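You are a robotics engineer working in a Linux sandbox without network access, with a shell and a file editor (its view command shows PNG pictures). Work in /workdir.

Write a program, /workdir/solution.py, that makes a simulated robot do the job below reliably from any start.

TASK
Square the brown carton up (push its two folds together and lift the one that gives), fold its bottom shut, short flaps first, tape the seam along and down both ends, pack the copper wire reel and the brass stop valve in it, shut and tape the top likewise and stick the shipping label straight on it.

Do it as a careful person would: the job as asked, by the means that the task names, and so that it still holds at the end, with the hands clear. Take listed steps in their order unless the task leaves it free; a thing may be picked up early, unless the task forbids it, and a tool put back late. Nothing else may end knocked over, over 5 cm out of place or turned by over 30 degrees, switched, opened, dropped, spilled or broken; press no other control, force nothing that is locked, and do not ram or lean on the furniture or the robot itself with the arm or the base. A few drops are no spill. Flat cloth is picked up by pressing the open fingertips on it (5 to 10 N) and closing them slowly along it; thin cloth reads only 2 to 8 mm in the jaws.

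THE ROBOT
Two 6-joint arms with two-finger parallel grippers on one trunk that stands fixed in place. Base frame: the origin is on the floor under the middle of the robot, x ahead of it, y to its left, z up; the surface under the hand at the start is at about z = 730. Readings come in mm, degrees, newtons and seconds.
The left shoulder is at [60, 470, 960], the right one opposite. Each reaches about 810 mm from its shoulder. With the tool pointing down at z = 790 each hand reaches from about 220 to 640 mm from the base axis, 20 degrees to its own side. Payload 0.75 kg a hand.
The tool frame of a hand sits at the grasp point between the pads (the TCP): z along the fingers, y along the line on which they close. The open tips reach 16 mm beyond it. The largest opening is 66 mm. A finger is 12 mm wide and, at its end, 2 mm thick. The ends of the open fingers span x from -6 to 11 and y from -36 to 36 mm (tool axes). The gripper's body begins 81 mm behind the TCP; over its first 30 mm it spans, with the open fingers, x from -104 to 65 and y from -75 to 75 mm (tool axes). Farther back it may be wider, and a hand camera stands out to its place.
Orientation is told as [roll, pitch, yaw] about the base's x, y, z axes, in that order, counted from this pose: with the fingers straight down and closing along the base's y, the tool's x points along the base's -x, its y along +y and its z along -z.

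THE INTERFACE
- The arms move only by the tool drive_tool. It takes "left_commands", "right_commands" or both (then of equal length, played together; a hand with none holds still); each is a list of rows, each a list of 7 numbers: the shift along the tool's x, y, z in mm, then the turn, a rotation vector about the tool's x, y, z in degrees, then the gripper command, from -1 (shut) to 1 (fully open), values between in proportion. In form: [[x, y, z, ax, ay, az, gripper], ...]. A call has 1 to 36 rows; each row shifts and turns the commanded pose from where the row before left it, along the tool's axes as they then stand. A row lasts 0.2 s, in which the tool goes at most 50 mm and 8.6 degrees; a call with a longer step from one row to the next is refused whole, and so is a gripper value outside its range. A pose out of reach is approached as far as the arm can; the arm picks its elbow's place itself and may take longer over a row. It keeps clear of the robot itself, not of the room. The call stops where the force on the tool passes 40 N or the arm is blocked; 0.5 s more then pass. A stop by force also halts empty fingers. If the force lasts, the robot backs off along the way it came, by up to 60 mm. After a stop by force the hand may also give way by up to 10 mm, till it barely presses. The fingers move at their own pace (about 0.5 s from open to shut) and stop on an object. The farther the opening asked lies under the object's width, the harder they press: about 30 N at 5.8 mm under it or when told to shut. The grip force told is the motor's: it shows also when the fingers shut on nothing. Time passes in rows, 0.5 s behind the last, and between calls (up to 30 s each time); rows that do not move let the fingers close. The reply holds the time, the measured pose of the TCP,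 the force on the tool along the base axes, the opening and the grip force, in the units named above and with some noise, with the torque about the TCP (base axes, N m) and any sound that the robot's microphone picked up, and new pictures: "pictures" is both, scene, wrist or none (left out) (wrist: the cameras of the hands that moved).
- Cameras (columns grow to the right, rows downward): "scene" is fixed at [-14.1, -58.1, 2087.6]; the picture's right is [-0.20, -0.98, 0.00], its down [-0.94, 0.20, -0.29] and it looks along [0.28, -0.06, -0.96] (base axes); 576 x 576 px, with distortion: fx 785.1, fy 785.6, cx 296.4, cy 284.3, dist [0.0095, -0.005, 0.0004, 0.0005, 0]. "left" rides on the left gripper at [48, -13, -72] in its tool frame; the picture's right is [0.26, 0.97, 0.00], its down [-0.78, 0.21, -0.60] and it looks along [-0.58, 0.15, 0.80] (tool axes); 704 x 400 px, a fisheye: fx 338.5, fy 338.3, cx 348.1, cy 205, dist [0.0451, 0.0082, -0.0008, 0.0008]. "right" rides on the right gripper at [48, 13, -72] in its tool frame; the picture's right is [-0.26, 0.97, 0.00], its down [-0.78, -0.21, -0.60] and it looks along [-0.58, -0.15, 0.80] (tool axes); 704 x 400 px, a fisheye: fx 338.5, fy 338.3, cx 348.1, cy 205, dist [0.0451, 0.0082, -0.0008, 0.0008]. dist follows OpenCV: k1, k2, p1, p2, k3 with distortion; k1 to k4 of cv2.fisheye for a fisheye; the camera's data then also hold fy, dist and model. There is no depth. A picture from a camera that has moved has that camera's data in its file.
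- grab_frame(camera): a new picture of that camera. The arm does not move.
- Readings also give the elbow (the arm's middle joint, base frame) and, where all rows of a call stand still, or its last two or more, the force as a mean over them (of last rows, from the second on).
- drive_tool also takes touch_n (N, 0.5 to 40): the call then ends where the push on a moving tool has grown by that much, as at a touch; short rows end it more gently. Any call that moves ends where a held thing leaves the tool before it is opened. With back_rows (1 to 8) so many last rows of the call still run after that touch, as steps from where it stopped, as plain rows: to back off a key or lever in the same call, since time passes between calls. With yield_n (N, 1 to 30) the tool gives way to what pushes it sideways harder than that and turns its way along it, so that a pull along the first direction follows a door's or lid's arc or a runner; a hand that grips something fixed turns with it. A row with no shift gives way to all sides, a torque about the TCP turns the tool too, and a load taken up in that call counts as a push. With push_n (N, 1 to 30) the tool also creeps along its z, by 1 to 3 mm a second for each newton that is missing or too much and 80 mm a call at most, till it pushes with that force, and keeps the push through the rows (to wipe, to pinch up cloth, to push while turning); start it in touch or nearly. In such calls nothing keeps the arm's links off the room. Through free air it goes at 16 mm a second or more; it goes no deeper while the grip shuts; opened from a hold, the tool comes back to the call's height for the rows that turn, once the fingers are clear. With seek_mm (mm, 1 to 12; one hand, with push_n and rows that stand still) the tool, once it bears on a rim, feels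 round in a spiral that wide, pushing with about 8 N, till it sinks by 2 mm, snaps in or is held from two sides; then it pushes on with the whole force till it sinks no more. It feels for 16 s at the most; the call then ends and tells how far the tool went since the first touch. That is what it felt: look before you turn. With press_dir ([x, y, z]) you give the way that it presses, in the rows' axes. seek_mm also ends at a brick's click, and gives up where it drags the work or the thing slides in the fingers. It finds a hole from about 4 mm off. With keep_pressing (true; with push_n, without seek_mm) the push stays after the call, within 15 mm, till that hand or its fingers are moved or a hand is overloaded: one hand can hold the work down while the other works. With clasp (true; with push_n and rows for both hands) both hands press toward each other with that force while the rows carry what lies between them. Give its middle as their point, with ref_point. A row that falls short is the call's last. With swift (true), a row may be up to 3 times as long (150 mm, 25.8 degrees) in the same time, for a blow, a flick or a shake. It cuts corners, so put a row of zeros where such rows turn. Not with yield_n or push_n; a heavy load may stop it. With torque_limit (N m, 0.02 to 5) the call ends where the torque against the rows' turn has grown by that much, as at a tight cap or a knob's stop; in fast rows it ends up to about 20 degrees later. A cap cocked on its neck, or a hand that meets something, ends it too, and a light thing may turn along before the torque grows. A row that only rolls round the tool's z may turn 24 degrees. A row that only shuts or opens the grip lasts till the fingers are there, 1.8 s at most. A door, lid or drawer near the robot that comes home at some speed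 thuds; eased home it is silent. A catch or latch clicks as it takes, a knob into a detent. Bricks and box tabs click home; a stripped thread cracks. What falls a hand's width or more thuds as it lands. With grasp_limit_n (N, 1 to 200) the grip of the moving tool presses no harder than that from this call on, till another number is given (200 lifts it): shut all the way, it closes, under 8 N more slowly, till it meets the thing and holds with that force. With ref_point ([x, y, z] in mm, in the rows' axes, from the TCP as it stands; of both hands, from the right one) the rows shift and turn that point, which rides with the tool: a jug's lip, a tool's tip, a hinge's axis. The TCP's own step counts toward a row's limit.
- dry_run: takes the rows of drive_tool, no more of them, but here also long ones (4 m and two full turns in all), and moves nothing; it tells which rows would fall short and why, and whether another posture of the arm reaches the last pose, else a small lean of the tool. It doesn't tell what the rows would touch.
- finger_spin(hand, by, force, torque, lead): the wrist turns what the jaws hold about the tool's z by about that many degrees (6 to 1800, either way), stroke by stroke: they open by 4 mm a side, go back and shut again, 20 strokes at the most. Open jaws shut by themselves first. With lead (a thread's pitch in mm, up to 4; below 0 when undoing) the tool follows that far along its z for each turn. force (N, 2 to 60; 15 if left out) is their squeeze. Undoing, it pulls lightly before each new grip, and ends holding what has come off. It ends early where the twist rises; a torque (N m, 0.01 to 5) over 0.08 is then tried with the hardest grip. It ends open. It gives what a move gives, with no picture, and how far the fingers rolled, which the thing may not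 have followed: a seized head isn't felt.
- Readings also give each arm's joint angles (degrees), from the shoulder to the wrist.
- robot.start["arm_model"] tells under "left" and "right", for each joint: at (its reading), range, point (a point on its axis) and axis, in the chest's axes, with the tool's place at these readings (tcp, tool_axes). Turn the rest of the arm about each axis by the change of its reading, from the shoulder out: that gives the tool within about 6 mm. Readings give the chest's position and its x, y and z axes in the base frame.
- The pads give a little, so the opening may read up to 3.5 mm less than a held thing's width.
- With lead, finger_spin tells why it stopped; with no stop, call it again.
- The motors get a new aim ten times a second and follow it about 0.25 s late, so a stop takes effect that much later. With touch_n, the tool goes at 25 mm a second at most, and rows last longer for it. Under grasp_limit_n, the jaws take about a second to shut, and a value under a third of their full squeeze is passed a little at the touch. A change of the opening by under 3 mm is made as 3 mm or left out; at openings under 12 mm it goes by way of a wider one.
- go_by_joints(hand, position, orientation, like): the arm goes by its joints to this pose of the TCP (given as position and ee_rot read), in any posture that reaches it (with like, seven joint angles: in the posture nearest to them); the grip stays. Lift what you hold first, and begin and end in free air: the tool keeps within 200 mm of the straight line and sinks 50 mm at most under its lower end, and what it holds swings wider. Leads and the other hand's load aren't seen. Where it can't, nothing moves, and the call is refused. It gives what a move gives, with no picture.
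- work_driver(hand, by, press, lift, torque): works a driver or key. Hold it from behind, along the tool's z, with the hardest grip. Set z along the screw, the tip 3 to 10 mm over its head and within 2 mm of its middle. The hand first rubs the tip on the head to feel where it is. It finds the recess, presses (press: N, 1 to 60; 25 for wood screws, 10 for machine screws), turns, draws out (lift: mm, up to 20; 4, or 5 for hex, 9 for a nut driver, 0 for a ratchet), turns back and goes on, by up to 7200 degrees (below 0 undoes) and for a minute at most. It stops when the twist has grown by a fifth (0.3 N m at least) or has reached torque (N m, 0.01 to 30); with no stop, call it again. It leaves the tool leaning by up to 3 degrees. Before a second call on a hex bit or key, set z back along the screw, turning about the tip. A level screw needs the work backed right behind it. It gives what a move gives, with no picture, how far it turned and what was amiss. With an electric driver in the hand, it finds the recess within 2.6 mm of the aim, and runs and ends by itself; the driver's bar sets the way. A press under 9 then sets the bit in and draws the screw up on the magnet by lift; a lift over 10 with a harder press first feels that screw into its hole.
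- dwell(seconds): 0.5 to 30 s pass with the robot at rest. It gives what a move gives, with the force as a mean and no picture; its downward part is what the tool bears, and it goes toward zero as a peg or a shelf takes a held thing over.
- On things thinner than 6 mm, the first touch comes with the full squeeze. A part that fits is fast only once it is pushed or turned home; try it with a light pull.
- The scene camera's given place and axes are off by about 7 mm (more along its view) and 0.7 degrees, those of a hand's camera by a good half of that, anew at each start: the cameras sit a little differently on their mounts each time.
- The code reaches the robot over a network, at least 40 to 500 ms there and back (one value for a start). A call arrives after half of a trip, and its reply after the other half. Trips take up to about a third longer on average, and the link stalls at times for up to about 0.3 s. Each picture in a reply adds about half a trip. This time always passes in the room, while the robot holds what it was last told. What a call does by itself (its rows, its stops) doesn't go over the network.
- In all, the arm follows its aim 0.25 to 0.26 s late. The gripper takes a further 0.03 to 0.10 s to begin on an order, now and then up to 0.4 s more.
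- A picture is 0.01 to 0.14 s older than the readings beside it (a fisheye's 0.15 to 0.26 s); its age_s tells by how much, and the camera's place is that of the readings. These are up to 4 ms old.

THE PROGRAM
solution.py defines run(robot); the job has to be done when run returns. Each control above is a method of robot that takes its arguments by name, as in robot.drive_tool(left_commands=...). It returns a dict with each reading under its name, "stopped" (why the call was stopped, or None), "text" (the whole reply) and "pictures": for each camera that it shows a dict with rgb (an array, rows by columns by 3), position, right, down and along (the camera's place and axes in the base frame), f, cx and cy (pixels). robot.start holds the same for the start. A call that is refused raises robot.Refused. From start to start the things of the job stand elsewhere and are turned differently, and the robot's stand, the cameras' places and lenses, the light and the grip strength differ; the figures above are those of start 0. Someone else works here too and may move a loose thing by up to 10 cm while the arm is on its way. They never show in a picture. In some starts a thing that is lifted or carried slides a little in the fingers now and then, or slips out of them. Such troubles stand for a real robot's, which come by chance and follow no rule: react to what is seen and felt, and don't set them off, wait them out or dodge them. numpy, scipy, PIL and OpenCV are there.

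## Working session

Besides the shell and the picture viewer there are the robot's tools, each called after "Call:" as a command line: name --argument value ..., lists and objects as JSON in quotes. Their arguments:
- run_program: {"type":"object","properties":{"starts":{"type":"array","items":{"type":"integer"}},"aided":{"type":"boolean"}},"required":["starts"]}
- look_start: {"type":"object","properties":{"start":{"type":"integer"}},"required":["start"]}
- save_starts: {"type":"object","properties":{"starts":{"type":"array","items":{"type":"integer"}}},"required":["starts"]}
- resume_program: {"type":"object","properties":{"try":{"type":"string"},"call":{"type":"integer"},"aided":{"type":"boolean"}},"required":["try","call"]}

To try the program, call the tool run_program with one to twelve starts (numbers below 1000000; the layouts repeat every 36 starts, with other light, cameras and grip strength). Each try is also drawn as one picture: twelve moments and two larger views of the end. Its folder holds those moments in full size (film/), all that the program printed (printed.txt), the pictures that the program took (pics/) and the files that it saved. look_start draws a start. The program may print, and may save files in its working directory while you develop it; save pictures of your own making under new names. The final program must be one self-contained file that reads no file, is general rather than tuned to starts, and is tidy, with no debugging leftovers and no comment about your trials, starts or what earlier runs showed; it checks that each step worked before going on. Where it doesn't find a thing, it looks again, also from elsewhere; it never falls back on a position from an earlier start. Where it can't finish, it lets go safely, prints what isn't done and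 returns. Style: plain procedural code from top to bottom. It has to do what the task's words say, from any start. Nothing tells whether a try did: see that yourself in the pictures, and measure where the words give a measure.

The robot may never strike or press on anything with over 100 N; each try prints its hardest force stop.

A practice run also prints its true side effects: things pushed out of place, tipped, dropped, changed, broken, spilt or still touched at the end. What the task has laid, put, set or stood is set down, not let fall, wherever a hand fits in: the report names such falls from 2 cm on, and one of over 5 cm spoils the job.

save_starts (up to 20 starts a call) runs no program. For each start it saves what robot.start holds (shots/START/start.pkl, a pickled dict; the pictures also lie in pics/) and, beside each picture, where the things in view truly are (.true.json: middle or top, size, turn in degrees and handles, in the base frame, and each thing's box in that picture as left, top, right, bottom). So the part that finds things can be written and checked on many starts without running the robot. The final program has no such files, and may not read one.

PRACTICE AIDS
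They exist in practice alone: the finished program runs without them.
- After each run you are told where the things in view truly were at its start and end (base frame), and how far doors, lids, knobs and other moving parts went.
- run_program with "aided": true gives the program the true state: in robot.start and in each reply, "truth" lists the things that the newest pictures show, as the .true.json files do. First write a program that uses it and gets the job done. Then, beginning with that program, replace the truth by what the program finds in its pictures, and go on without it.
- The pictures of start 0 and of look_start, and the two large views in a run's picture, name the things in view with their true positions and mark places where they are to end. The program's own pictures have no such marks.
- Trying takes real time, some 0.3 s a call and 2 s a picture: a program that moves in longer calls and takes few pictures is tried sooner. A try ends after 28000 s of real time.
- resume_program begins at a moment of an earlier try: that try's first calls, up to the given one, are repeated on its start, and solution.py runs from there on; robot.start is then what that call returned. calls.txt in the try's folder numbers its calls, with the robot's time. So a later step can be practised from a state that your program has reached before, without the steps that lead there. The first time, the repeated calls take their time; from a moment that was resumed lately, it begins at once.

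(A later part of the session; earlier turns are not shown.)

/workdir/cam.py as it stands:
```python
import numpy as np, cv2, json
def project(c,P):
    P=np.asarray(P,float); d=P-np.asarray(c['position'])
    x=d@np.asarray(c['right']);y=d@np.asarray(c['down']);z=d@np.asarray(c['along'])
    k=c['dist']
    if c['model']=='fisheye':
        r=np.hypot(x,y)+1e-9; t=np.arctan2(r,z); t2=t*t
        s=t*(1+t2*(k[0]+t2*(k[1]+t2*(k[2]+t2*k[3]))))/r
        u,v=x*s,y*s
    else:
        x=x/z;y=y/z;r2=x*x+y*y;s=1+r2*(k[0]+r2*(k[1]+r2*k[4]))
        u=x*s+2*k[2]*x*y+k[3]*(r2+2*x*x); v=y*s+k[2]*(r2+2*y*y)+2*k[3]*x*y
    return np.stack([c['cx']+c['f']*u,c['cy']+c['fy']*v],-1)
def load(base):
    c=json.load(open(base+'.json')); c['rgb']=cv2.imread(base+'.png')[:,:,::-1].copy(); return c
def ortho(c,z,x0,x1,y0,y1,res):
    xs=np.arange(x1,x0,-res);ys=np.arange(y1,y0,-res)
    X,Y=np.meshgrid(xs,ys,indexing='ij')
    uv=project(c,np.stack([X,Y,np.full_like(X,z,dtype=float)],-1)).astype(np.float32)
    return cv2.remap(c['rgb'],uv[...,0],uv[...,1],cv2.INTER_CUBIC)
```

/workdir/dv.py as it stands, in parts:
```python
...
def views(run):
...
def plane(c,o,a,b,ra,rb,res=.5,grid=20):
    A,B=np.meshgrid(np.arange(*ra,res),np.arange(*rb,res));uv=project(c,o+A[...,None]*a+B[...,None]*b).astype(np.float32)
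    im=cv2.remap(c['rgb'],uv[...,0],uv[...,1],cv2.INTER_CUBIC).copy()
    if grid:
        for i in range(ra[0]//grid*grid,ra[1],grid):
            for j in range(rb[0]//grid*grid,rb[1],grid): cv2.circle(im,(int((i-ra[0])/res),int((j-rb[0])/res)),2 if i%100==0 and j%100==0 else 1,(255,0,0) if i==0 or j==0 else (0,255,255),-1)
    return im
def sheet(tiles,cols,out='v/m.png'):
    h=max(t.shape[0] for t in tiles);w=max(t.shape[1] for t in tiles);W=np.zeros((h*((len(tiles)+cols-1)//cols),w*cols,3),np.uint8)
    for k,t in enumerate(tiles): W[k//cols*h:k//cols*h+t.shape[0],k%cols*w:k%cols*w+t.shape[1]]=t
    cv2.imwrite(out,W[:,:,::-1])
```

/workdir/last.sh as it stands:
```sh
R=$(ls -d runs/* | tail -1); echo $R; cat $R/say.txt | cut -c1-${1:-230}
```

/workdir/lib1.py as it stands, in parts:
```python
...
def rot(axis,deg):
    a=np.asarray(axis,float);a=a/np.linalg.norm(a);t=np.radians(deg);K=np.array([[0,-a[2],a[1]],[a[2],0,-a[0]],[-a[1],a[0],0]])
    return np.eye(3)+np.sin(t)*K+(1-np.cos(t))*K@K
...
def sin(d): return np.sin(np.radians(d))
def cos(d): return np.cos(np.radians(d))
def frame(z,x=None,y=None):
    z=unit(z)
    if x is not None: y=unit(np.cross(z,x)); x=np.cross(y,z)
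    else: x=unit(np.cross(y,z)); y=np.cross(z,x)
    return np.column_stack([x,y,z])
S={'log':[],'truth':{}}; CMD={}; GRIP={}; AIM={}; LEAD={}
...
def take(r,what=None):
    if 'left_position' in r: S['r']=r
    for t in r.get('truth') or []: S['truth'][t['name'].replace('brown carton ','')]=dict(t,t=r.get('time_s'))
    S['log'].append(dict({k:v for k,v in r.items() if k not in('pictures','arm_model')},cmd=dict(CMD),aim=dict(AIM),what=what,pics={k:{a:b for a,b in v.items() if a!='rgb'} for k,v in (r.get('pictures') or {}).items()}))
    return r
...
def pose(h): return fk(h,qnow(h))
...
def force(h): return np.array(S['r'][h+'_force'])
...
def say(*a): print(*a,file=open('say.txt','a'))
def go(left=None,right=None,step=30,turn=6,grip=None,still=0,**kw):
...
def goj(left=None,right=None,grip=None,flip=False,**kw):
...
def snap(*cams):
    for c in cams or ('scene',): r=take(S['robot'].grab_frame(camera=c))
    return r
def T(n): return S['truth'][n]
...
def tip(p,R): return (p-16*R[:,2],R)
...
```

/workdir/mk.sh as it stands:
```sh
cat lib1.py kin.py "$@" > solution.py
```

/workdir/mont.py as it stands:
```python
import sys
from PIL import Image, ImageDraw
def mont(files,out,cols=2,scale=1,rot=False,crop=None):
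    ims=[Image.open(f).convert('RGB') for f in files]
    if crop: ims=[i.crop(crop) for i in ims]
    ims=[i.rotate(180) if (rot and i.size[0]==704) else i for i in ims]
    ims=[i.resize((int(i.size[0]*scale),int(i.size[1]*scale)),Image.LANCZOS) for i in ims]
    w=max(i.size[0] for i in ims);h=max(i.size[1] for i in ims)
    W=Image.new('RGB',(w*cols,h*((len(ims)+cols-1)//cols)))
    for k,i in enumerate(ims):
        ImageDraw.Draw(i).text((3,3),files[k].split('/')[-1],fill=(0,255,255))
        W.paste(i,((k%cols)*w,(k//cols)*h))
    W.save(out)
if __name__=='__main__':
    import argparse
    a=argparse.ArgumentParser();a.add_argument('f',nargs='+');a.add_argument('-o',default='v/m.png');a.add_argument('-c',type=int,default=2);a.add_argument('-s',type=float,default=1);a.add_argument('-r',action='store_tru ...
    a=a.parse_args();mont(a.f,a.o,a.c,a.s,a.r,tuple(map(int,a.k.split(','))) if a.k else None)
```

View /workdir/v/m.png

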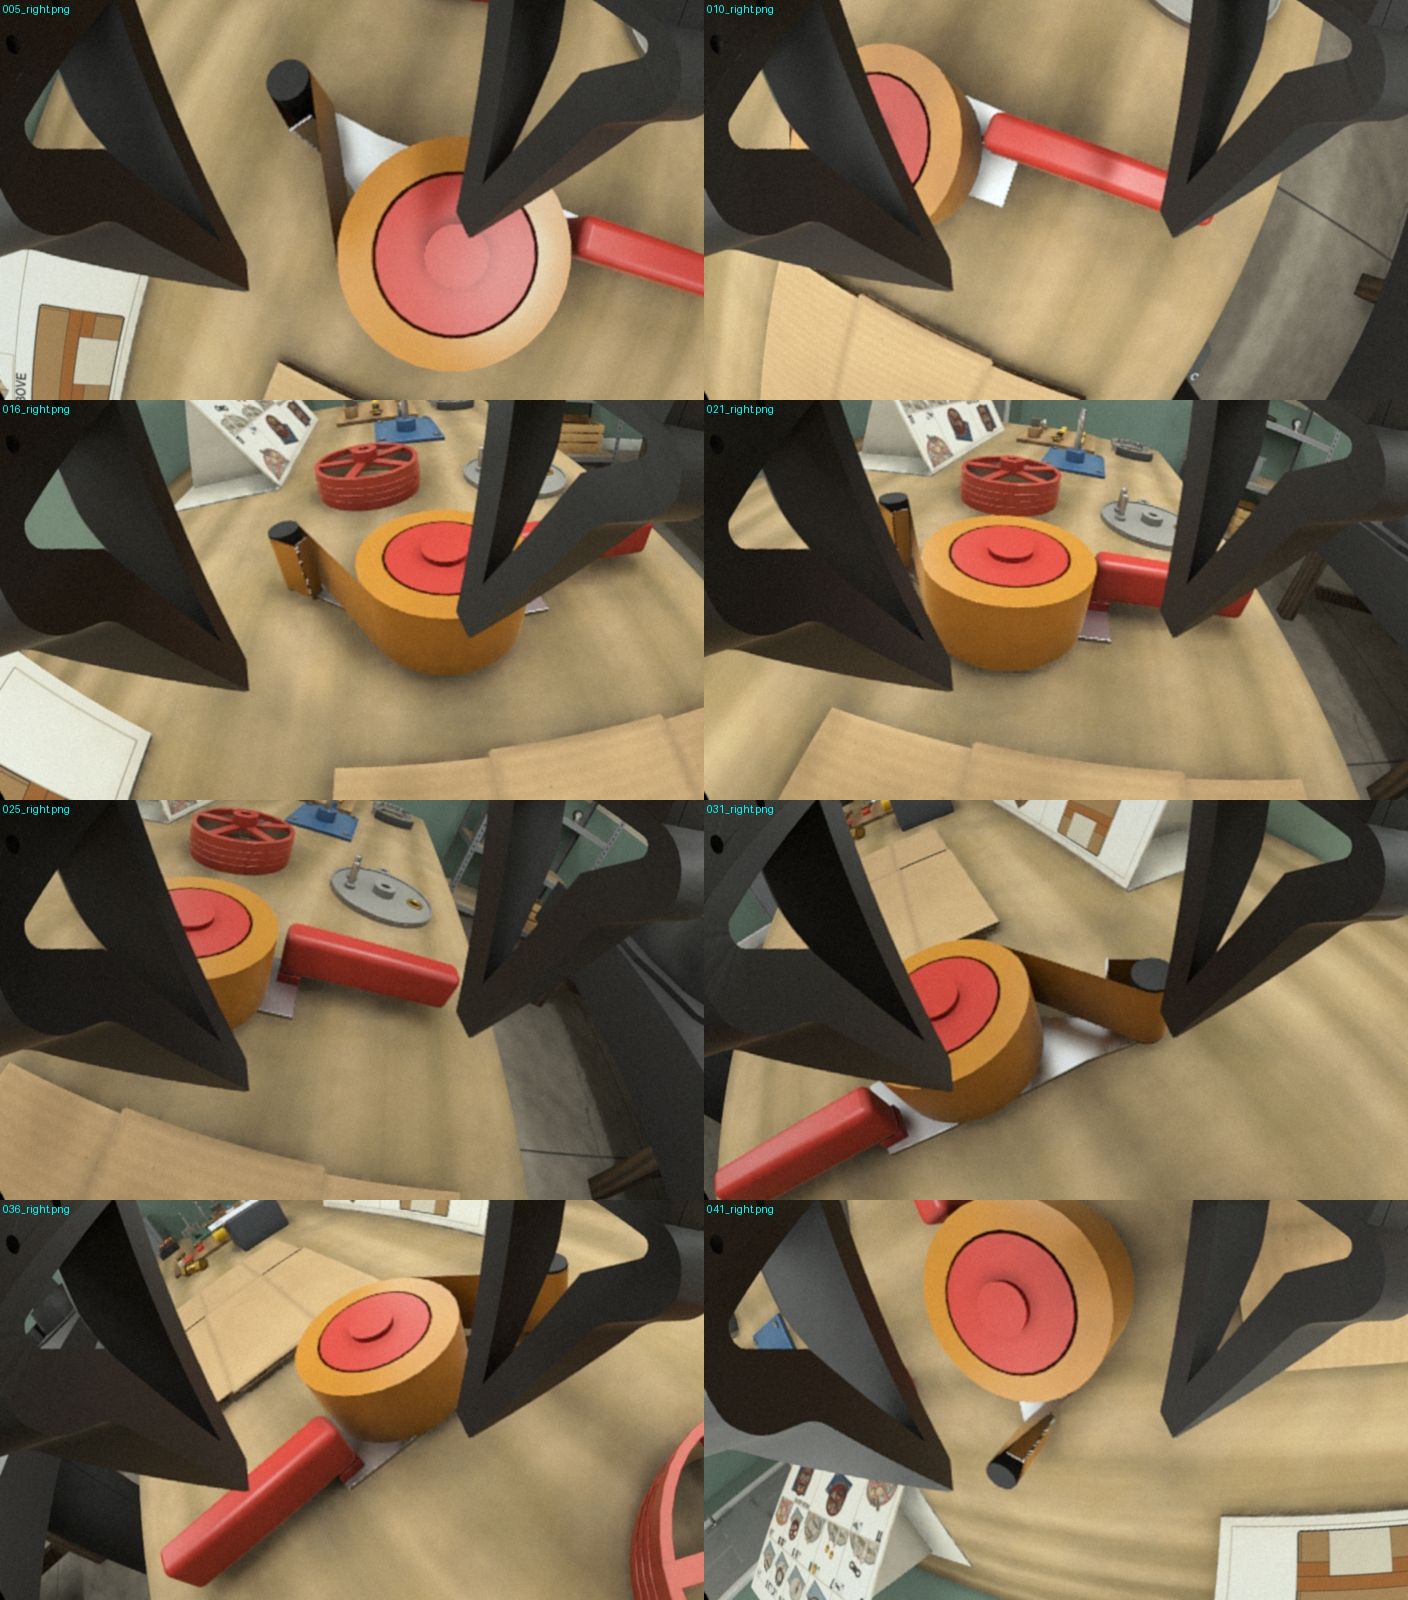

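```bash
cd /workdir && cat > t.py <<'E'
exec(open('dv.py').read())
V=[c for c in views('runs/015_start1') if c['name']=='right'][2:]
o=np.array([494,-358,0.]);a=np.array([cos(5),sin(5),0]);b=np.array([sin(5),-cos(5),0])
T_=[plane(V[0],o+783*Z,a,b,(-160,170),(-80,80),.4,10),plane(V[7],o+783*Z,a,b,(-160,170),(-80,80),.4,10),plane(V[1],o+777*Z,a,b,(-160,170),(-80,80),.4,10),plane(V[5],o+783*Z,a,b,(-160,170),(-80,80),.4,10),
 plane(V[4],o-25*-b+730*Z,a,-Z,(-160,170),(-80,20),.4,10),plane(V[6],o+37*b+730*Z,a,-Z,(-160,170),(-80,20),.4,10)]
sheet(T_,2)
E
python3 t.py
```

```text
(no output)
```

View /workdir/v/m.png

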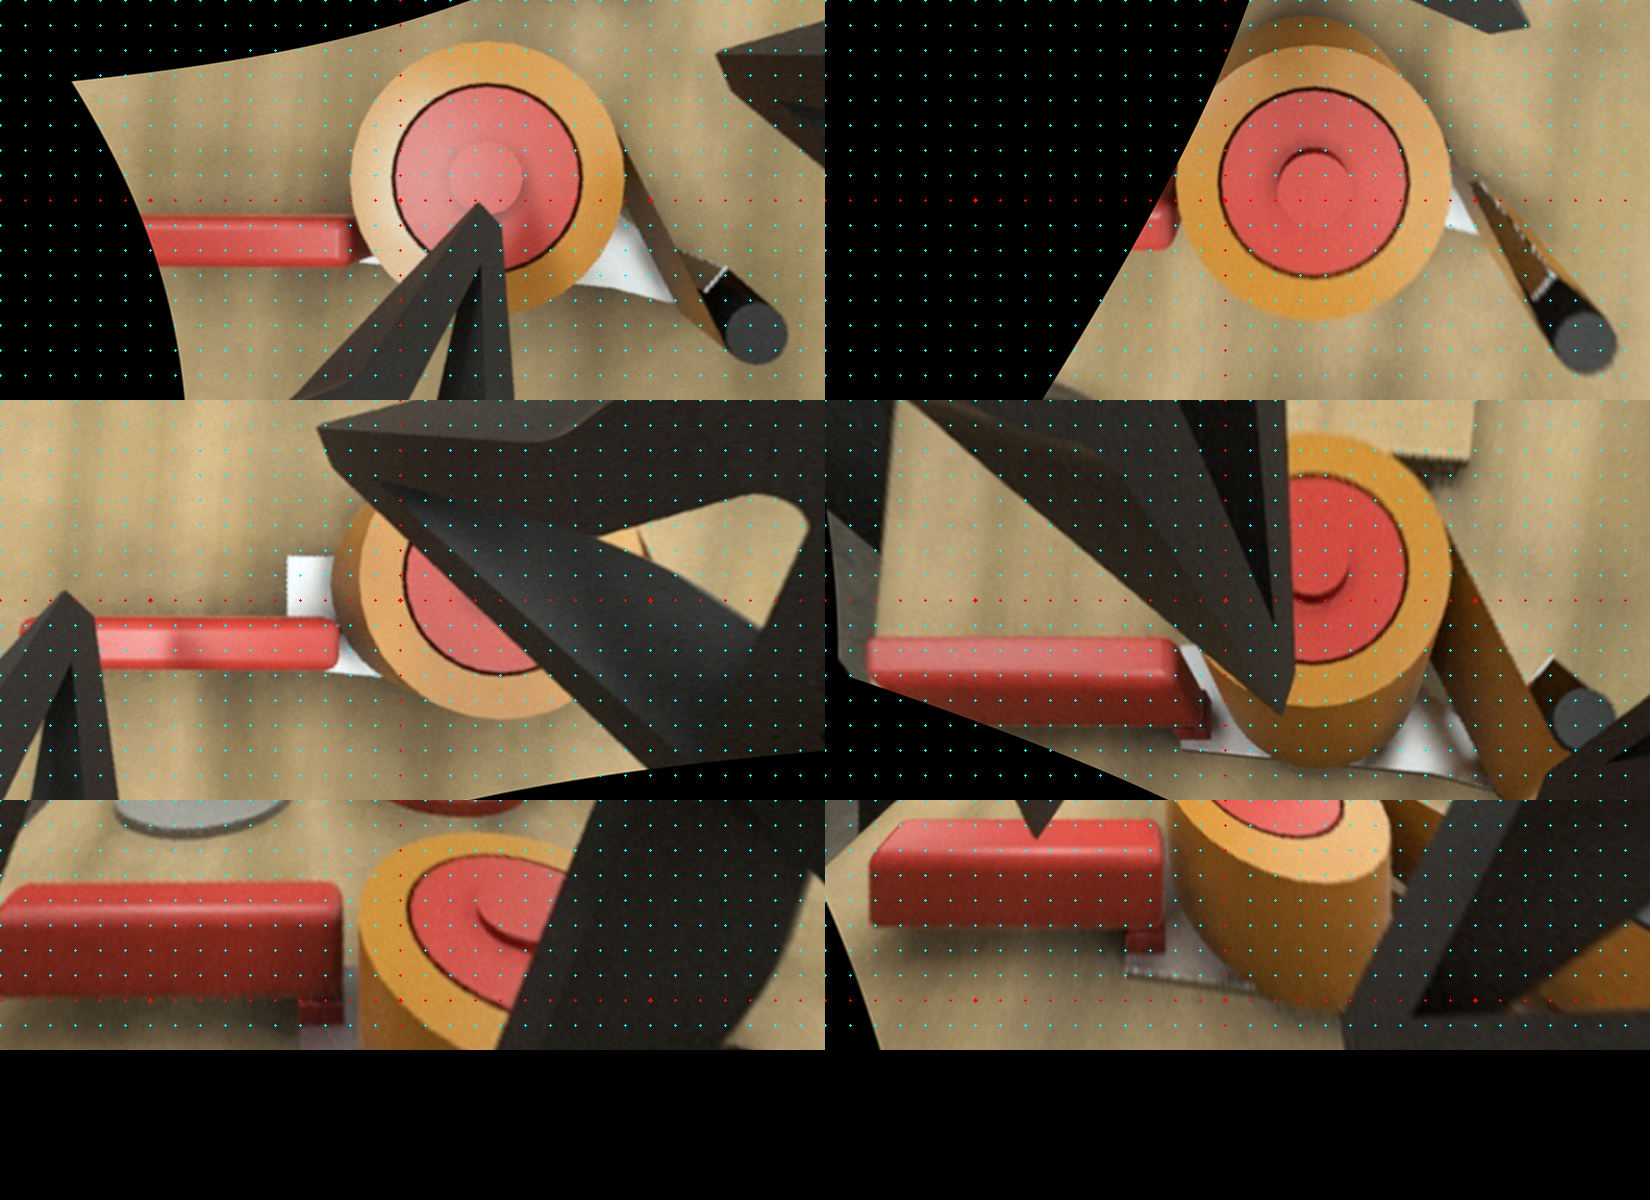

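```bash
cd /workdir
cat > e9.py <<'E'
def gun():
    t=T('red tape gun'); return f"gun {t['centre']} y{t['yaw']} t{t['tilt']} {t['foot_top_z']} h{t['handles']}"
def main(robot):
    S['watch']=[]
    a=np.array([cos(5),sin(5),0]);b=np.array([sin(5),-cos(5),0]);o=np.array([494,-358,759.])
    R=frame(-Z,x=-a); g=o-48*a+17*b+3*Z
    goj(right=(g+120*Z,R),left=(np.array([450,-60,900.]),frame(-Y*.5-Z*.85,x=Y)),grip={'right':.3,'left':1},pictures='both')
    go(right=(g+30*Z,R));go(right=(g,R),step=10,pictures='wrist')
    go(grip={'right':-1},still=4,pictures='both');say(gun(),S['r']['right_gripper_force'])
    for dz in (15,40,100):
        go(right=(g+dz*Z,R),step=10,still=3,pictures='wrist');say(gun(),S['r']['right_gripper_force'],S['r']['right_ft_torque'])
    snap('left')
    r=take(robot.dwell(seconds=10));snap('right');say(gun(),force('right'),S['r']['right_ft_torque'])
    go(right=(g+140*Z,rot(b,30)@R),still=3,pictures='wrist');say(gun(),S['r']['right_ft_torque']);snap('left')
    go(right=(g+140*Z,rot(a,40)@R),still=3,pictures='wrist');say(gun(),S['r']['right_ft_torque']);snap('left')
    go(right=(g+140*Z,rot(a,80)@R),still=3,pictures='wrist');say(gun(),S['r']['right_ft_torque']);snap('left')
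    r=take(robot.dwell(seconds=10));snap('right');say(gun(),force('right'),S['r']['right_ft_torque'])
    go(right=(g+140*Z,R),still=3,pictures='wrist');say(gun(),S['r']['right_ft_torque']);snap('left')
E
sh mk.sh e9.py
```

```text
(no output)
```

Call:
run_program --starts '[1]' --aided true

```text
start 1: the program ran to its end; ended at 50 s after 20 calls; force stops 0; side effects: carton gun is still touched; picture: runs/016_start1/film.png
truly, at the start (base frame, mm): brown carton middle [470.0, 20.0, 732.0], turned -90.0 degrees; copper wire reel middle [317.0, 237.0, 749.0], turned 128.0 degrees; brown carton inside top [425.0, 20.0, 808.0], turned -90.0 degrees; brass stop valve middle [433.0, 316.0, 750.0], turned -51.0 degrees; shipping label middle [565.0, 255.0, 805.0], turned -90.0 degrees; brown carton front bottom flap middle [381.0, 20.0, 732.0], turned to 0.0 degrees (shut 90.0, open 0.0); brown carton left bottom flap middle [385.0, 55.0, 738.0], turned to 0.0 degrees (shut 90.0, open 0.0); brown carton back bottom flap middle [381.0, -130.0, 741.0], turned to 0.0 degrees (shut 90.0, open 0.0); brown carton left wall middle [470.0, 55.0, 738.0], turned to 2.0 degrees (shut 90.0, open 0.0); brown carton back wall middle [470.0, -130.0, 741.0], turned to 178.0 degrees (shut 90.0, open 0.0); terminal block middle [407.0, 433.0, 748.0], turned -90.0 degrees; terminal cover middle [531.0, 436.0, 751.0], turned -90.0 degrees; brown carton left top flap middle [555.0, 55.0, 738.0], turned to 0.0 degrees (shut 90.0, open 0.0); brown carton front top flap middle [559.0, 20.0, 732.0], turned to 0.0 degrees (shut 90.0, open 0.0); shaft cap middle [469.0, 475.0, 746.0], turned -90.0 degrees; label feeder middle [591.0, 255.0, 767.0], turned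 -90.0 degrees
truly, at the end (base frame, mm): copper wire reel middle [317.0, 237.0, 749.0], turned 128.0 degrees; brown carton inside top [425.0, 20.0, 808.0], turned -90.0 degrees; brass stop valve middle [433.0, 316.0, 750.0], turned -51.0 degrees; shipping label middle [565.0, 255.0, 805.0], turned -90.0 degrees; red tape gun middle [487.0, -355.0, 856.0], turned 5.0 degrees; brown carton back wall middle [470.0, -130.0, 741.0], turned to 178.0 degrees (shut 90.0, open 0.0); brown carton back bottom flap middle [381.0, -130.0, 741.0], turned to 0.0 degrees (shut 90.0, open 0.0); brown carton right wall middle [470.0, -165.0, 734.0], turned to 2.0 degrees (shut 90.0, open 0.0); brown carton front bottom flap middle [381.0, 20.0, 732.0], turned to 0.0 degrees (shut 90.0, open 0.0); brown carton left wall middle [470.0, 55.0, 738.0], turned to 2.0 degrees (shut 90.0, open 0.0); brown carton back top flap middle [559.0, -130.0, 741.0], turned to 0.0 degrees (shut 90.0, open 0.0); brown carton right bottom flap middle [385.0, -165.0, 734.0], turned to -0.0 degrees (shut 90.0, open 0.0); brown carton left bottom flap middle [385.0, 55.0, 738.0], turned to 0.0 degrees (shut 90.0, open 0.0); brown carton front top flap middle [559.0, 20.0, 732.0], turned to 0.0 degrees (shut 90.0, open 0.0); brown carton right top flap middle [555.0, -165.0, 734.0], turned to -0.0 degrees (shut 90.0, open 0.0); brown carton left top flap middle [555.0, 55.0, 738.0], turned to 0.0 degrees (shut 90.0, open 0.0)
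truly, parts that move: brown carton front bottom flap turns from 90 (shut) to 0 (open) degrees: 0 at the start, 0 to 0 on the way, 0 at the end; brown carton left bottom flap turns from 90 (shut) to 0 (open) degrees: 0 at the start, 0 to 0 on the way, 0 at the end; brown carton back bottom flap turns from 90 (shut) to 0 (open) degrees: 0 at the start, 0 to 0 on the way, 0 at the end; brown carton left wall turns from 90 (shut) to 0 (open) degrees: 2 at the start, 2 to 2 on the way, 2 at the end; brown carton back wall turns from 90 (shut) to 0 (open) degrees: 178 at the start, 178 to 178 on the way, 178 at the end; brown carton left top flap turns from 90 (shut) to 0 (open) degrees: 0 at the start, 0 to 0 on the way, 0 at the end; brown carton front top flap turns from 90 (shut) to 0 (open) degrees: 0 at the start, 0 to 0 on the way, 0 at the end; brown carton right wall turns from 90 (shut) to 0 (open) degrees: 2 at the start, 2 to 2 on the way, 2 at the end
```

```bash
cd /workdir && sh last.sh; python3 mont.py $(ls $(ls -d runs/* | tail -1)/pics/*left.png | tail -n 5) $(ls $(ls -d runs/* | tail -1)/pics/*right.png | tail -n 1) -r
```

```text
runs/016_start1
#1 3.4  |l [450. -60. 900.] e[-3. -4. -7.] F[-9. 10.  0.] w66 |r [ 448. -379.  882.] e[-1. -3. -3.] F[ 7.  1. -2.] w43  lw=2 rw=2
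#2 5.1  |r [ 448. -379.  792.] e[-3.  0. -2.] F[ 1. -1.  2.] w43  lw=2 rw=2
#3 6.6  |r [ 448. -379.  762.] e[-3.  1. -2.] F[ 2. -0.  3.] w43  lw=2 rw=2
#4 8.5  |r [ 448. -379.  762.] e[-3.  1. -3.] F[1. 0. 4.] w22  lw=2 rw=2
gun [494.0, -356.0, 759.0] y4.0 t0 [730.0, 788.0] h[[402.0, -381.0, 759.0]] 33.6
#5 10.3  |r [ 448. -379.  777.] e[-9. -1. -9.] F[ 2.  1. -9.] w22  lw=2 rw=2
gun [488.0, -357.0, 766.0] y5.0 t3 [729.0, 802.0] h[[396.0, -383.0, 770.0]] 32.6 [-0.03, 0.09, -0.06]
#6 12.3  |r [ 448. -379.  802.] e[-6. -0. -9.] F[-0. -1. -9.] w22  lw=2 rw=2
gun [492.0, -356.0, 784.0] y5.0 t10 [729.0, 839.0] h[[402.0, -382.0, 800.0]] 32.5 [-0.09, 0.11, 0.01]
#7 14.8  |r [ 448. -379.  862.] e[-6. -1. -9.] F[ 2. -0. -9.] w22  lw=2 rw=2
gun [491.0, -357.0, 826.0] y6.0 t29 [726.0, 926.0] h[[411.0, -382.0, 871.0]] 33.2 [-0.06, 0.09, -0.01]
gun [492.0, -356.0, 828.0] y6.0 t30 [726.0, 930.0] h[[413.0, -382.0, 874.0]] [ 2.  1. -6.] [-0.07, 0.18, -0.02]
#11 28.5  |r [ 448. -379.  902.] e[-6.  2. -9.] F[ 7.  1. -6.] w22  lw=2 rw=2
gun [499.0, -353.0, 882.0] y5.0 t12 [821.0, 942.0] h[[409.0, -379.0, 900.0]] [-0.15, 0.46, -0.05]
#13 31.9  |r [ 448. -379.  902.] e[-4.  1. -7.] F[-6.  1. -3.] w22  lw=2
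gun [487.0, -338.0, 876.0] y33.0 t56 [741.0, 1012.0] h[[421.0, -395.0, 913.0]] [-0.37, 0.12, -0.06]
#15 34.8  |r [ 448. -379.  902.] e[-2.  1. -6.] F[-5.  0. -1.] w22  lw=2
gun [490.0, -335.0, 903.0] y44.0 t85 [817.0, 989.0] h[[424.0, -403.0, 899.0]] [-0.43, 0.26, 0.04]
gun [491.0, -336.0, 903.0] y44.0 t85 [817.0, 989.0] h[[425.0, -403.0, 899.0]] [-2.  1. -2.] [-0.39, 0.25, 0.0]
#19 50.1  |r [ 448. -379.  902.] e[-4.  2. -7.] F[-1. -0. -6.] w22  lw=2 rw=2
gun [487.0, -355.0, 856.0] y5.0 t42 [732.0, 979.0] h[[419.0, -379.0, 918.0]] [-0.01, 0.23, 0.0]
```

View /workdir/v/m.png

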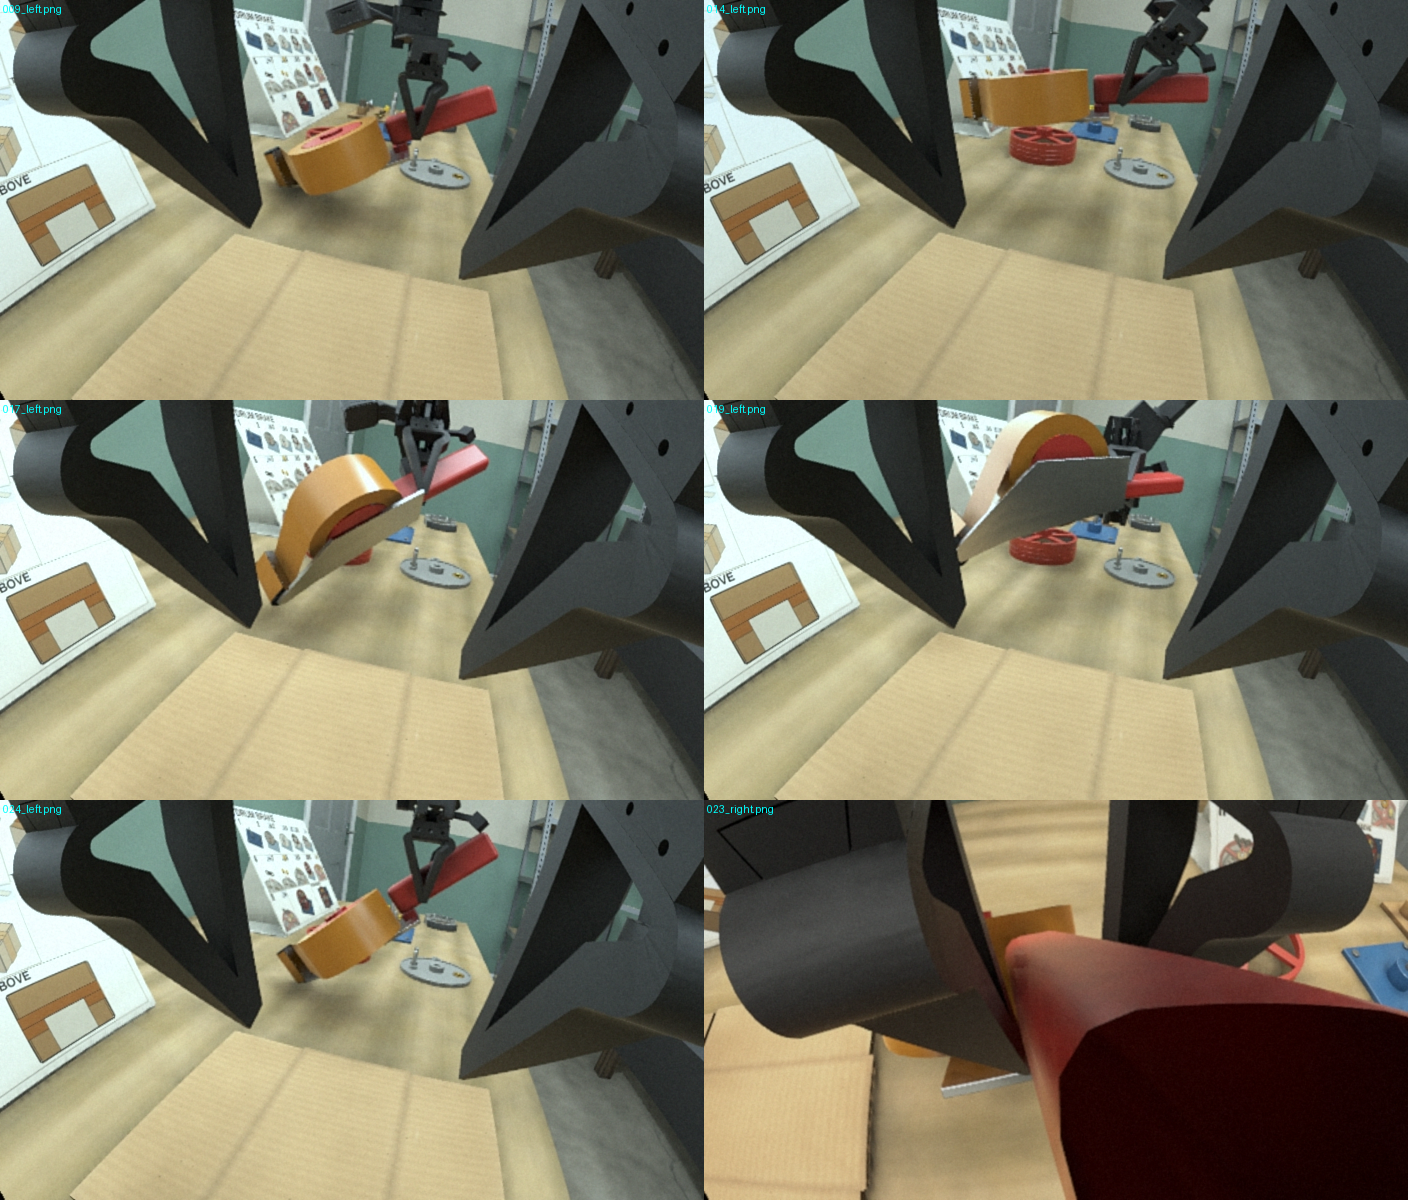

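```bash
cd /workdir
cat > e10.py <<'E'
def gun():
    t=T('red tape gun'); p,R=pose('right'); c=R.T@(t['centre']-p); h=R.T@(t['handles'][0]-p)
    return f"   gun {t['centre']} y{t['yaw']} t{t['tilt']} {t['foot_top_z']} tool: c{c} h{h} piv {np.degrees(np.arctan2((c-h)[0],(c-h)[2])):.1f} w{S['r']['right_gripper_width']}"
def main(robot):
    S['watch']=[]
    a=np.array([cos(5),sin(5),0]);b=np.array([sin(5),-cos(5),0]);o=np.array([494,-358,759.])
    R=rot(b,15)@frame(-Z,x=-a); g=o-98*a+17*b+6*Z
    goj(right=(g+120*Z,R),left=(np.array([450,-20,950.]),frame(-Y*.6-Z*.75,x=Y)),grip={'right':.3,'left':1},pictures='both')
    go(right=(g+30*Z,R));go(right=(g,R),step=10,pictures='wrist')
    go(grip={'right':-1},still=4,pictures='both');say(gun())
    nose=g+250*a
    for th in (20,45,70):
        go(right=(nose-250*cos(th)*a+(250*sin(th)+th*.3)*Z,R),step=20,still=2,pictures='wrist');say(gun())
    p=nose-110*a+300*Z
    go(right=(p,R),step=20,still=2,pictures='wrist');say(gun());snap('left')
    for t in (0,-10,-20):
        go(right=(p,rot(b,t)@frame(-Z,x=-a)),step=20,still=3,pictures='wrist');say(gun())
    go(right=(p,frame(-Z,x=-a)),step=20,still=3,pictures='wrist');say(gun());snap('left','scene')
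E
sh mk.sh e10.py
```

```text
(no output)
```

Call:
run_program --starts '[1]' --aided true

```text
start 1: the program ran to its end; ended at 22 s after 12 calls; force stops 0; side effects: carton gun is still touched; picture: runs/017_start1/film.png
truly, at the start (base frame, mm): brown carton middle [470.0, 20.0, 732.0], turned -90.0 degrees; copper wire reel middle [317.0, 237.0, 749.0], turned 128.0 degrees; brown carton inside top [425.0, 20.0, 808.0], turned -90.0 degrees; brass stop valve middle [433.0, 316.0, 750.0], turned -51.0 degrees; shipping label middle [565.0, 255.0, 805.0], turned -90.0 degrees; brown carton front bottom flap middle [381.0, 20.0, 732.0], turned to 0.0 degrees (shut 90.0, open 0.0); brown carton left bottom flap middle [385.0, 55.0, 738.0], turned to 0.0 degrees (shut 90.0, open 0.0); brown carton back bottom flap middle [381.0, -130.0, 741.0], turned to 0.0 degrees (shut 90.0, open 0.0); brown carton left wall middle [470.0, 55.0, 738.0], turned to 2.0 degrees (shut 90.0, open 0.0); brown carton back wall middle [470.0, -130.0, 741.0], turned to 178.0 degrees (shut 90.0, open 0.0); terminal block middle [407.0, 433.0, 748.0], turned -90.0 degrees; terminal cover middle [531.0, 436.0, 751.0], turned -90.0 degrees; brown carton left top flap middle [555.0, 55.0, 738.0], turned to 0.0 degrees (shut 90.0, open 0.0); brown carton front top flap middle [559.0, 20.0, 732.0], turned to 0.0 degrees (shut 90.0, open 0.0); shaft cap middle [469.0, 475.0, 746.0], turned -90.0 degrees; label feeder middle [591.0, 255.0, 767.0], turned -90.0 degrees
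truly, at the end (base frame, mm): copper wire reel middle [317.0, 237.0, 749.0], turned 128.0 degrees; brown carton inside top [425.0, 20.0, 808.0], turned -90.0 degrees; brass stop valve middle [433.0, 316.0, 750.0], turned -51.0 degrees; shipping label middle [565.0, 255.0, 805.0], turned -90.0 degrees; red tape gun middle [545.0, -353.0, 943.0], turned 38.0 degrees; brown carton left wall middle [470.0, 55.0, 738.0], turned to 2.0 degrees (shut 90.0, open 0.0); brown carton front bottom flap middle [381.0, 20.0, 732.0], turned to 0.0 degrees (shut 90.0, open 0.0); brown carton left bottom flap middle [385.0, 55.0, 738.0], turned to 0.0 degrees (shut 90.0, open 0.0); brown carton back wall middle [470.0, -130.0, 741.0], turned to 178.0 degrees (shut 90.0, open 0.0); brown carton back bottom flap middle [381.0, -130.0, 741.0], turned to 0.0 degrees (shut 90.0, open 0.0); brown carton front top flap middle [559.0, 20.0, 732.0], turned to 0.0 degrees (shut 90.0, open 0.0); brown carton left top flap middle [555.0, 55.0, 738.0], turned to 0.0 degrees (shut 90.0, open 0.0); brown carton back top flap middle [559.0, -130.0, 741.0], turned to 0.0 degrees (shut 90.0, open 0.0); brown carton right wall middle [470.0, -165.0, 734.0], turned to 2.0 degrees (shut 90.0, open 0.0); brown carton right bottom flap middle [385.0, -165.0, 734.0], turned to -0.0 degrees (shut 90.0, open 0.0); label feeder middle [591.0, 255.0, 767.0], turned -90.0 degrees
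truly, parts that move: brown carton front bottom flap turns from 90 (shut) to 0 (open) degrees: 0 at the start, 0 to 0 on the way, 0 at the end; brown carton left bottom flap turns from 90 (shut) to 0 (open) degrees: 0 at the start, 0 to 0 on the way, 0 at the end; brown carton back bottom flap turns from 90 (shut) to 0 (open) degrees: 0 at the start, 0 to 0 on the way, 0 at the end; brown carton left wall turns from 90 (shut) to 0 (open) degrees: 2 at the start, 2 to 2 on the way, 2 at the end; brown carton back wall turns from 90 (shut) to 0 (open) degrees: 178 at the start, 178 to 178 on the way, 178 at the end; brown carton left top flap turns from 90 (shut) to 0 (open) degrees: 0 at the start, 0 to 0 on the way, 0 at the end; brown carton front top flap turns from 90 (shut) to 0 (open) degrees: 0 at the start, 0 to 0 on the way, 0 at the end; brown carton right wall turns from 90 (shut) to 0 (open) degrees: 2 at the start, 2 to 2 on the way, 2 at the end
```

```bash
cd /workdir && sh last.sh; python3 mont.py $(ls $(ls -d runs/* | tail -1)/pics/*left.png | tail -n 2) $(ls $(ls -d runs/* | tail -1)/pics/*right.png | tail -n 2) -r
```

```text
runs/017_start1
#1 4.0  |l [450. -20. 950.] e[-3. -2. -4.] F[-6.  7.  1.] w66 |r [ 398. -383.  885.] e[-2.  1. -1.] F[ 5.  1. -2.] w43  lw=2 rw=2
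#2 5.5  |r [ 398. -383.  795.] e[-4.  1. -1.] F[0. 0. 2.] w43  lw=2 rw=2
#3 6.7  |r [ 398. -383.  765.] e[-4.  1. -1.] F[0. 0. 3.] w43  lw=2 rw=2
#4 8.7  |r [ 398. -383.  765.] e[-4.  2. -2.] F[0. 0. 4.] w22  lw=2 rw=2
   gun [494.0, -357.0, 759.0] y4.0 t0 [730.0, 788.0] tool: c[-97.  17.  30.] h[-6.  0.  6.] piv -75.2 w21.7
#5 10.9  |r [ 413. -382.  857.] e[-5.  1. -6.] F[ 1.  1. -9.] w22  lw=2 rw=2
   gun [504.0, -354.0, 810.0] y6.0 t21 [727.0, 893.0] tool: c[-85.  18.  63.] h[-9.  0. 10.] piv -55.3 w21.7
#6 13.3  |r [ 471. -377.  955.] e[-6.  1. -9.] F[-8. -2. -5.] w22  lw=2 rw=2
   gun [536.0, -350.0, 862.0] y7.0 t50 [724.0, 999.0] tool: c[-51.  18.  99.] h[-9.  0. 16.] piv -26.5 w21.7
#7 15.6  |r [ 562. -369. 1021.] e[ -4.  -2. -12.] F[-8. -2. -7.] w22  lw=2 rw=2
   gun [610.0, -346.0, 909.0] y8.0 t64 [757.0, 1060.0] tool: c[-30.  18. 110.] h[-8.  1. 19.] piv -13.4 w21.7
#8 17.4  |r [ 537. -371. 1065.] e[ -2.   3. -15.] F[ 2. -0. -7.] w22  lw=2 rw=2
   gun [586.0, -344.0, 949.0] y8.0 t64 [797.0, 1101.0] tool: c[-29.  18. 110.] h[-9.  1. 19.] piv -12.6 w21.7
#10 19.6  |r [ 537. -371. 1065.] e[ -1.  -2. -10.] F[-11.  -3.  -9.] w22  lw=2 rw=2
   gun [563.0, -351.0, 945.0] y10.0 t78 [788.0, 1102.0] tool: c[-30.  18. 110.] h[-9.  1. 19.] piv -13.3 w21.7
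#11 21.3  |r [ 537. -371. 1065.] e[ 1. -3. -9.] F[-11.  -2.  -7.] w22  lw=2 rw=2
   gun [545.0, -353.0, 943.0] y38.0 t88 [788.0, 1099.0] tool: c[-31.  18. 110.] h[-9.  1. 18.] piv -13.4 w21.7
ERROR unreachable right [ 537. -371. 1065.] [ 0. 15.  5.] None from [ 11.  43.  23.   1. 124.   7.]
```

View /workdir/v/m.png

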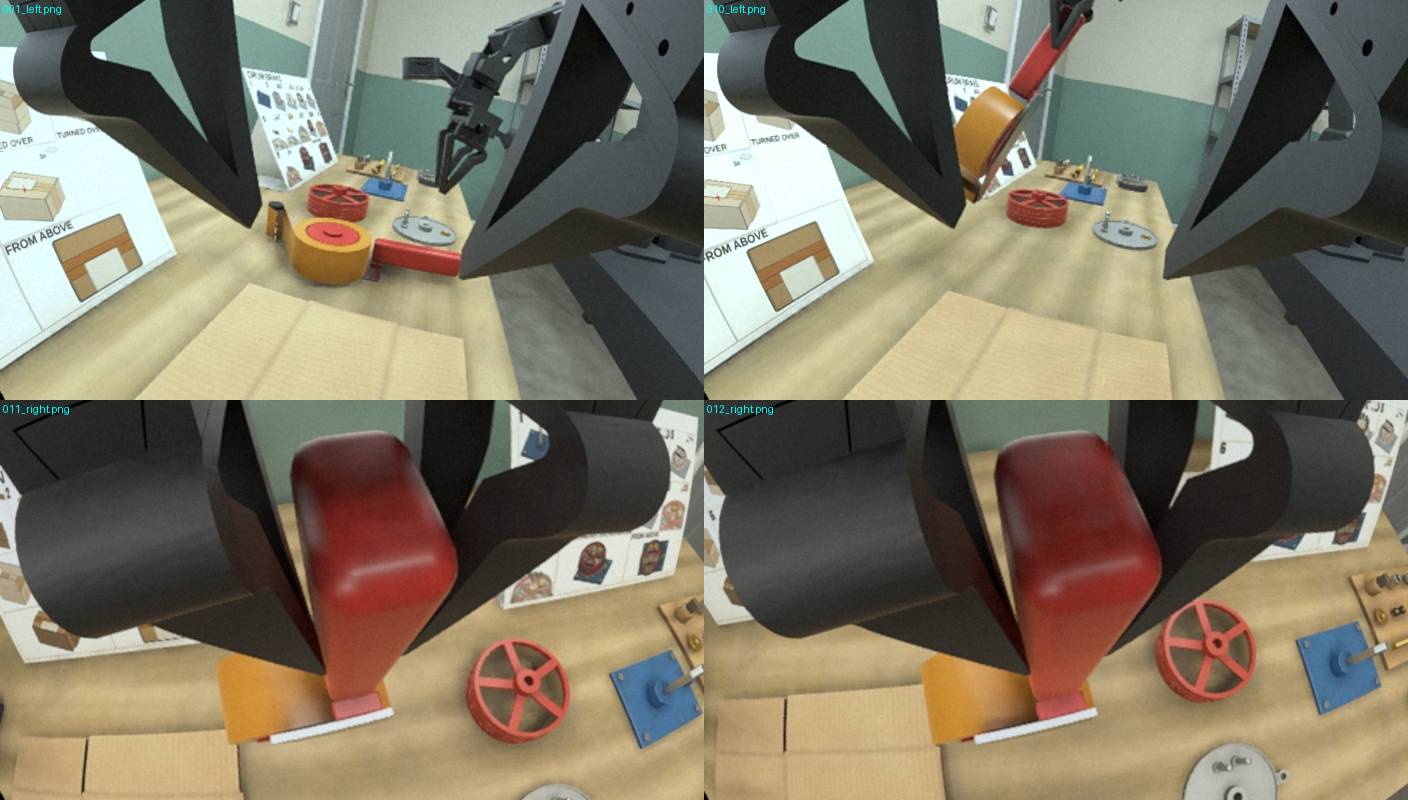

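```bash
cd /workdir && cat > e11.py <<'E'
def gun():
    t=T('red tape gun'); p,R=pose('right'); c=R.T@(t['centre']-p); h=R.T@(t['handles'][0]-p)
    return f"   gun {t['centre']} t{t['tilt']} {t['foot_top_z']} tool: c{c} h{h} w{S['r']['right_gripper_width']} M{S['r']['right_ft_torque']}"
def main(robot):
    S['watch']=['brown carton']
    piv=13.4; at=np.array([-sin(piv),0,cos(piv)]);bt=-Y;ct=np.array([-cos(piv),0,-sin(piv)]);G=np.column_stack([at,bt,ct]);roller=np.array([-31,18,110])+141*at+50*bt
    def gp(p,psi):
        a=rot(X,psi)@-Z; b=rot(X,psi)@-Y; R=np.column_stack([a,b,X])@G.T
        return (np.array(p,float)-R@roller,R)
    GRIP['right']=-1
    go(right=gp((470,-300,830),0),step=20,pictures='wrist');say(gun())
    RL=frame(-Y*.55-Z*.83,x=Y)
    go(left=tip(np.array([520,90,780]),RL));go(left=tip(np.array([520,90,733]),RL),step=10,pictures='wrist')
    go(right=gp((470,-60,800),15),step=20,pictures='both');say(gun());snap('left')
    for z in (765,757,750,745):
        go(right=gp((470,-60,z),15),step=5,pictures='wrist');say(gun())
    snap('left')
    for y in (-80,-110,-150):
        go(right=gp((470,y,745),15),step=5,pictures='wrist');say(gun())
    snap('left','scene')
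    for y,z in ((-160,770),(-190,790),(-220,810)):
        r=go(right=gp((470,y,z),15),step=5,pictures='wrist');say(gun());snap('left')
    snap('scene')
    say(r['text'])
E
sh mk.sh e11.py; cat runs/017_start1/calls.txt | tail -3
```

```text
10 19.6 s drive_tool
11 21.3 s drive_tool
12 21.5 s grab_frame
```

Call:
resume_program --try "runs/017_start1" --call 11 --aided true

```text
start 1: the program ran to its end; ended at 28 s after 4 calls; force stops 0; side effects: carton left is still touched; carton left top is still touched; carton gun is still touched; picture: runs/018_start1/film.png
truly, at the start (base frame, mm): brown carton middle [470.0, 20.0, 732.0], turned -90.0 degrees; copper wire reel middle [317.0, 237.0, 749.0], turned 128.0 degrees; brown carton inside top [425.0, 20.0, 808.0], turned -90.0 degrees; brass stop valve middle [433.0, 316.0, 750.0], turned -51.0 degrees; shipping label middle [565.0, 255.0, 805.0], turned -90.0 degrees; brown carton front bottom flap middle [381.0, 20.0, 732.0], turned to 0.0 degrees (shut 90.0, open 0.0); brown carton left bottom flap middle [385.0, 55.0, 738.0], turned to 0.0 degrees (shut 90.0, open 0.0); brown carton back bottom flap middle [381.0, -130.0, 741.0], turned to 0.0 degrees (shut 90.0, open 0.0); brown carton left wall middle [470.0, 55.0, 738.0], turned to 2.0 degrees (shut 90.0, open 0.0); brown carton back wall middle [470.0, -130.0, 741.0], turned to 178.0 degrees (shut 90.0, open 0.0); terminal block middle [407.0, 433.0, 748.0], turned -90.0 degrees; terminal cover middle [531.0, 436.0, 751.0], turned -90.0 degrees; brown carton left top flap middle [555.0, 55.0, 738.0], turned to 0.0 degrees (shut 90.0, open 0.0); brown carton front top flap middle [559.0, 20.0, 732.0], turned to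 0.0 degrees (shut 90.0, open 0.0); shaft cap middle [469.0, 475.0, 746.0], turned -90.0 degrees; label feeder middle [591.0, 255.0, 767.0], turned -90.0 degrees
truly, at the end (base frame, mm): brown carton middle [475.0, 15.0, 732.0], turned -90.0 degrees; copper wire reel middle [317.0, 237.0, 749.0], turned 128.0 degrees; brown carton inside top [430.0, 15.0, 808.0], turned -90.0 degrees; brass stop valve middle [433.0, 316.0, 750.0], turned -51.0 degrees; shipping label middle [565.0, 255.0, 805.0], turned -90.0 degrees; brown carton left top flap middle [560.0, 50.0, 738.0], turned to 0.2 degrees (shut 90.0, open 0.0); brown carton left wall middle [475.0, 50.0, 738.0], turned to 2.0 degrees (shut 90.0, open 0.0); brown carton front top flap middle [564.0, 15.0, 732.0], turned to 0.1 degrees (shut 90.0, open 0.0); red tape gun middle [466.0, -248.0, 964.0], turned -148.0 degrees; brown carton left bottom flap middle [390.0, 51.0, 738.0], turned to 0.0 degrees (shut 90.0, open 0.0); brown carton front bottom flap middle [386.0, 15.0, 732.0], turned to 0.0 degrees (shut 90.0, open 0.0); label feeder middle [591.0, 255.0, 767.0], turned -90.0 degrees; brown carton back top flap middle [563.0, -135.0, 741.0], turned to 0.0 degrees (shut 90.0, open 0.0); brown carton back wall middle [475.0, -135.0, 741.0], turned to 178.0 degrees (shut 90.0, open 0.0); brown carton back bottom flap middle [386.0, -134.0, 741.0], turned to 0.0 degrees (shut 90.0, open 0.0); carton leaflet middle [819.0, -45.0, 863.0], turned -90.0 degrees
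truly, parts that move: brown carton front bottom flap turns from 90 (shut) to 0 (open) degrees: 0 at the start, 0 to 0 on the way, 0 at the end; brown carton left bottom flap turns from 90 (shut) to 0 (open) degrees: 0 at the start, 0 to 0 on the way, 0 at the end; brown carton back bottom flap turns from 90 (shut) to 0 (open) degrees: 0 at the start, 0 to 0 on the way, 0 at the end; brown carton left wall turns from 90 (shut) to 0 (open) degrees: 2 at the start, 2 to 2 on the way, 2 at the end; brown carton back wall turns from 90 (shut) to 0 (open) degrees: 178 at the start, 178 to 178 on the way, 178 at the end; brown carton left top flap turns from 90 (shut) to 0 (open) degrees: 0 at the start, 0 to 0.2 on the way, 0.2 at the end; brown carton front top flap turns from 90 (shut) to 0 (open) degrees: 0 at the start, 0 to 0.1 on the way, 0.1 at the end; brown carton back top flap turns from 90 (shut) to 0 (open) degrees: 0 at the start, 0 to 0 on the way, 0 at the end
```

```bash
cd /workdir && sh last.sh | head -40; python3 mont.py $(ls $(ls -d runs/* | tail -1)/pics/*left.png | tail -n 6) -r
```

```text
runs/018_start1
#1 23.5  |r [ 465. -268. 1085.] e[-1.  5. -9.] F[12.  5. -0.] w22  lw=2 rton[470.  20. 732.]y-90t0
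   gun [466.0, -247.0, 963.0] t91 [808.0, 1118.0] tool: c[-30.  18. 109.] h[-9.  1. 18.] w21.7 M[-0.11, -0.16, -0.03]
#2 25.6  |l [520.  99. 793.] e[ 0.  3. -1.] F[-4.  3.  3.] w66  lw=2 rton[470.  20. 732.]y-90t0
#3 27.3  |l [520.  99. 746.] e[ 8. -3. 12.] F[-4.  4. 12.] w66  lw=2 rton[475.  15. 732.]y-90t0
ERROR unreachable right [ 465. -172. 1068.] [ 9. 13.  2.] None from [ 30.  42.  24.  14. 122.  36.]
```

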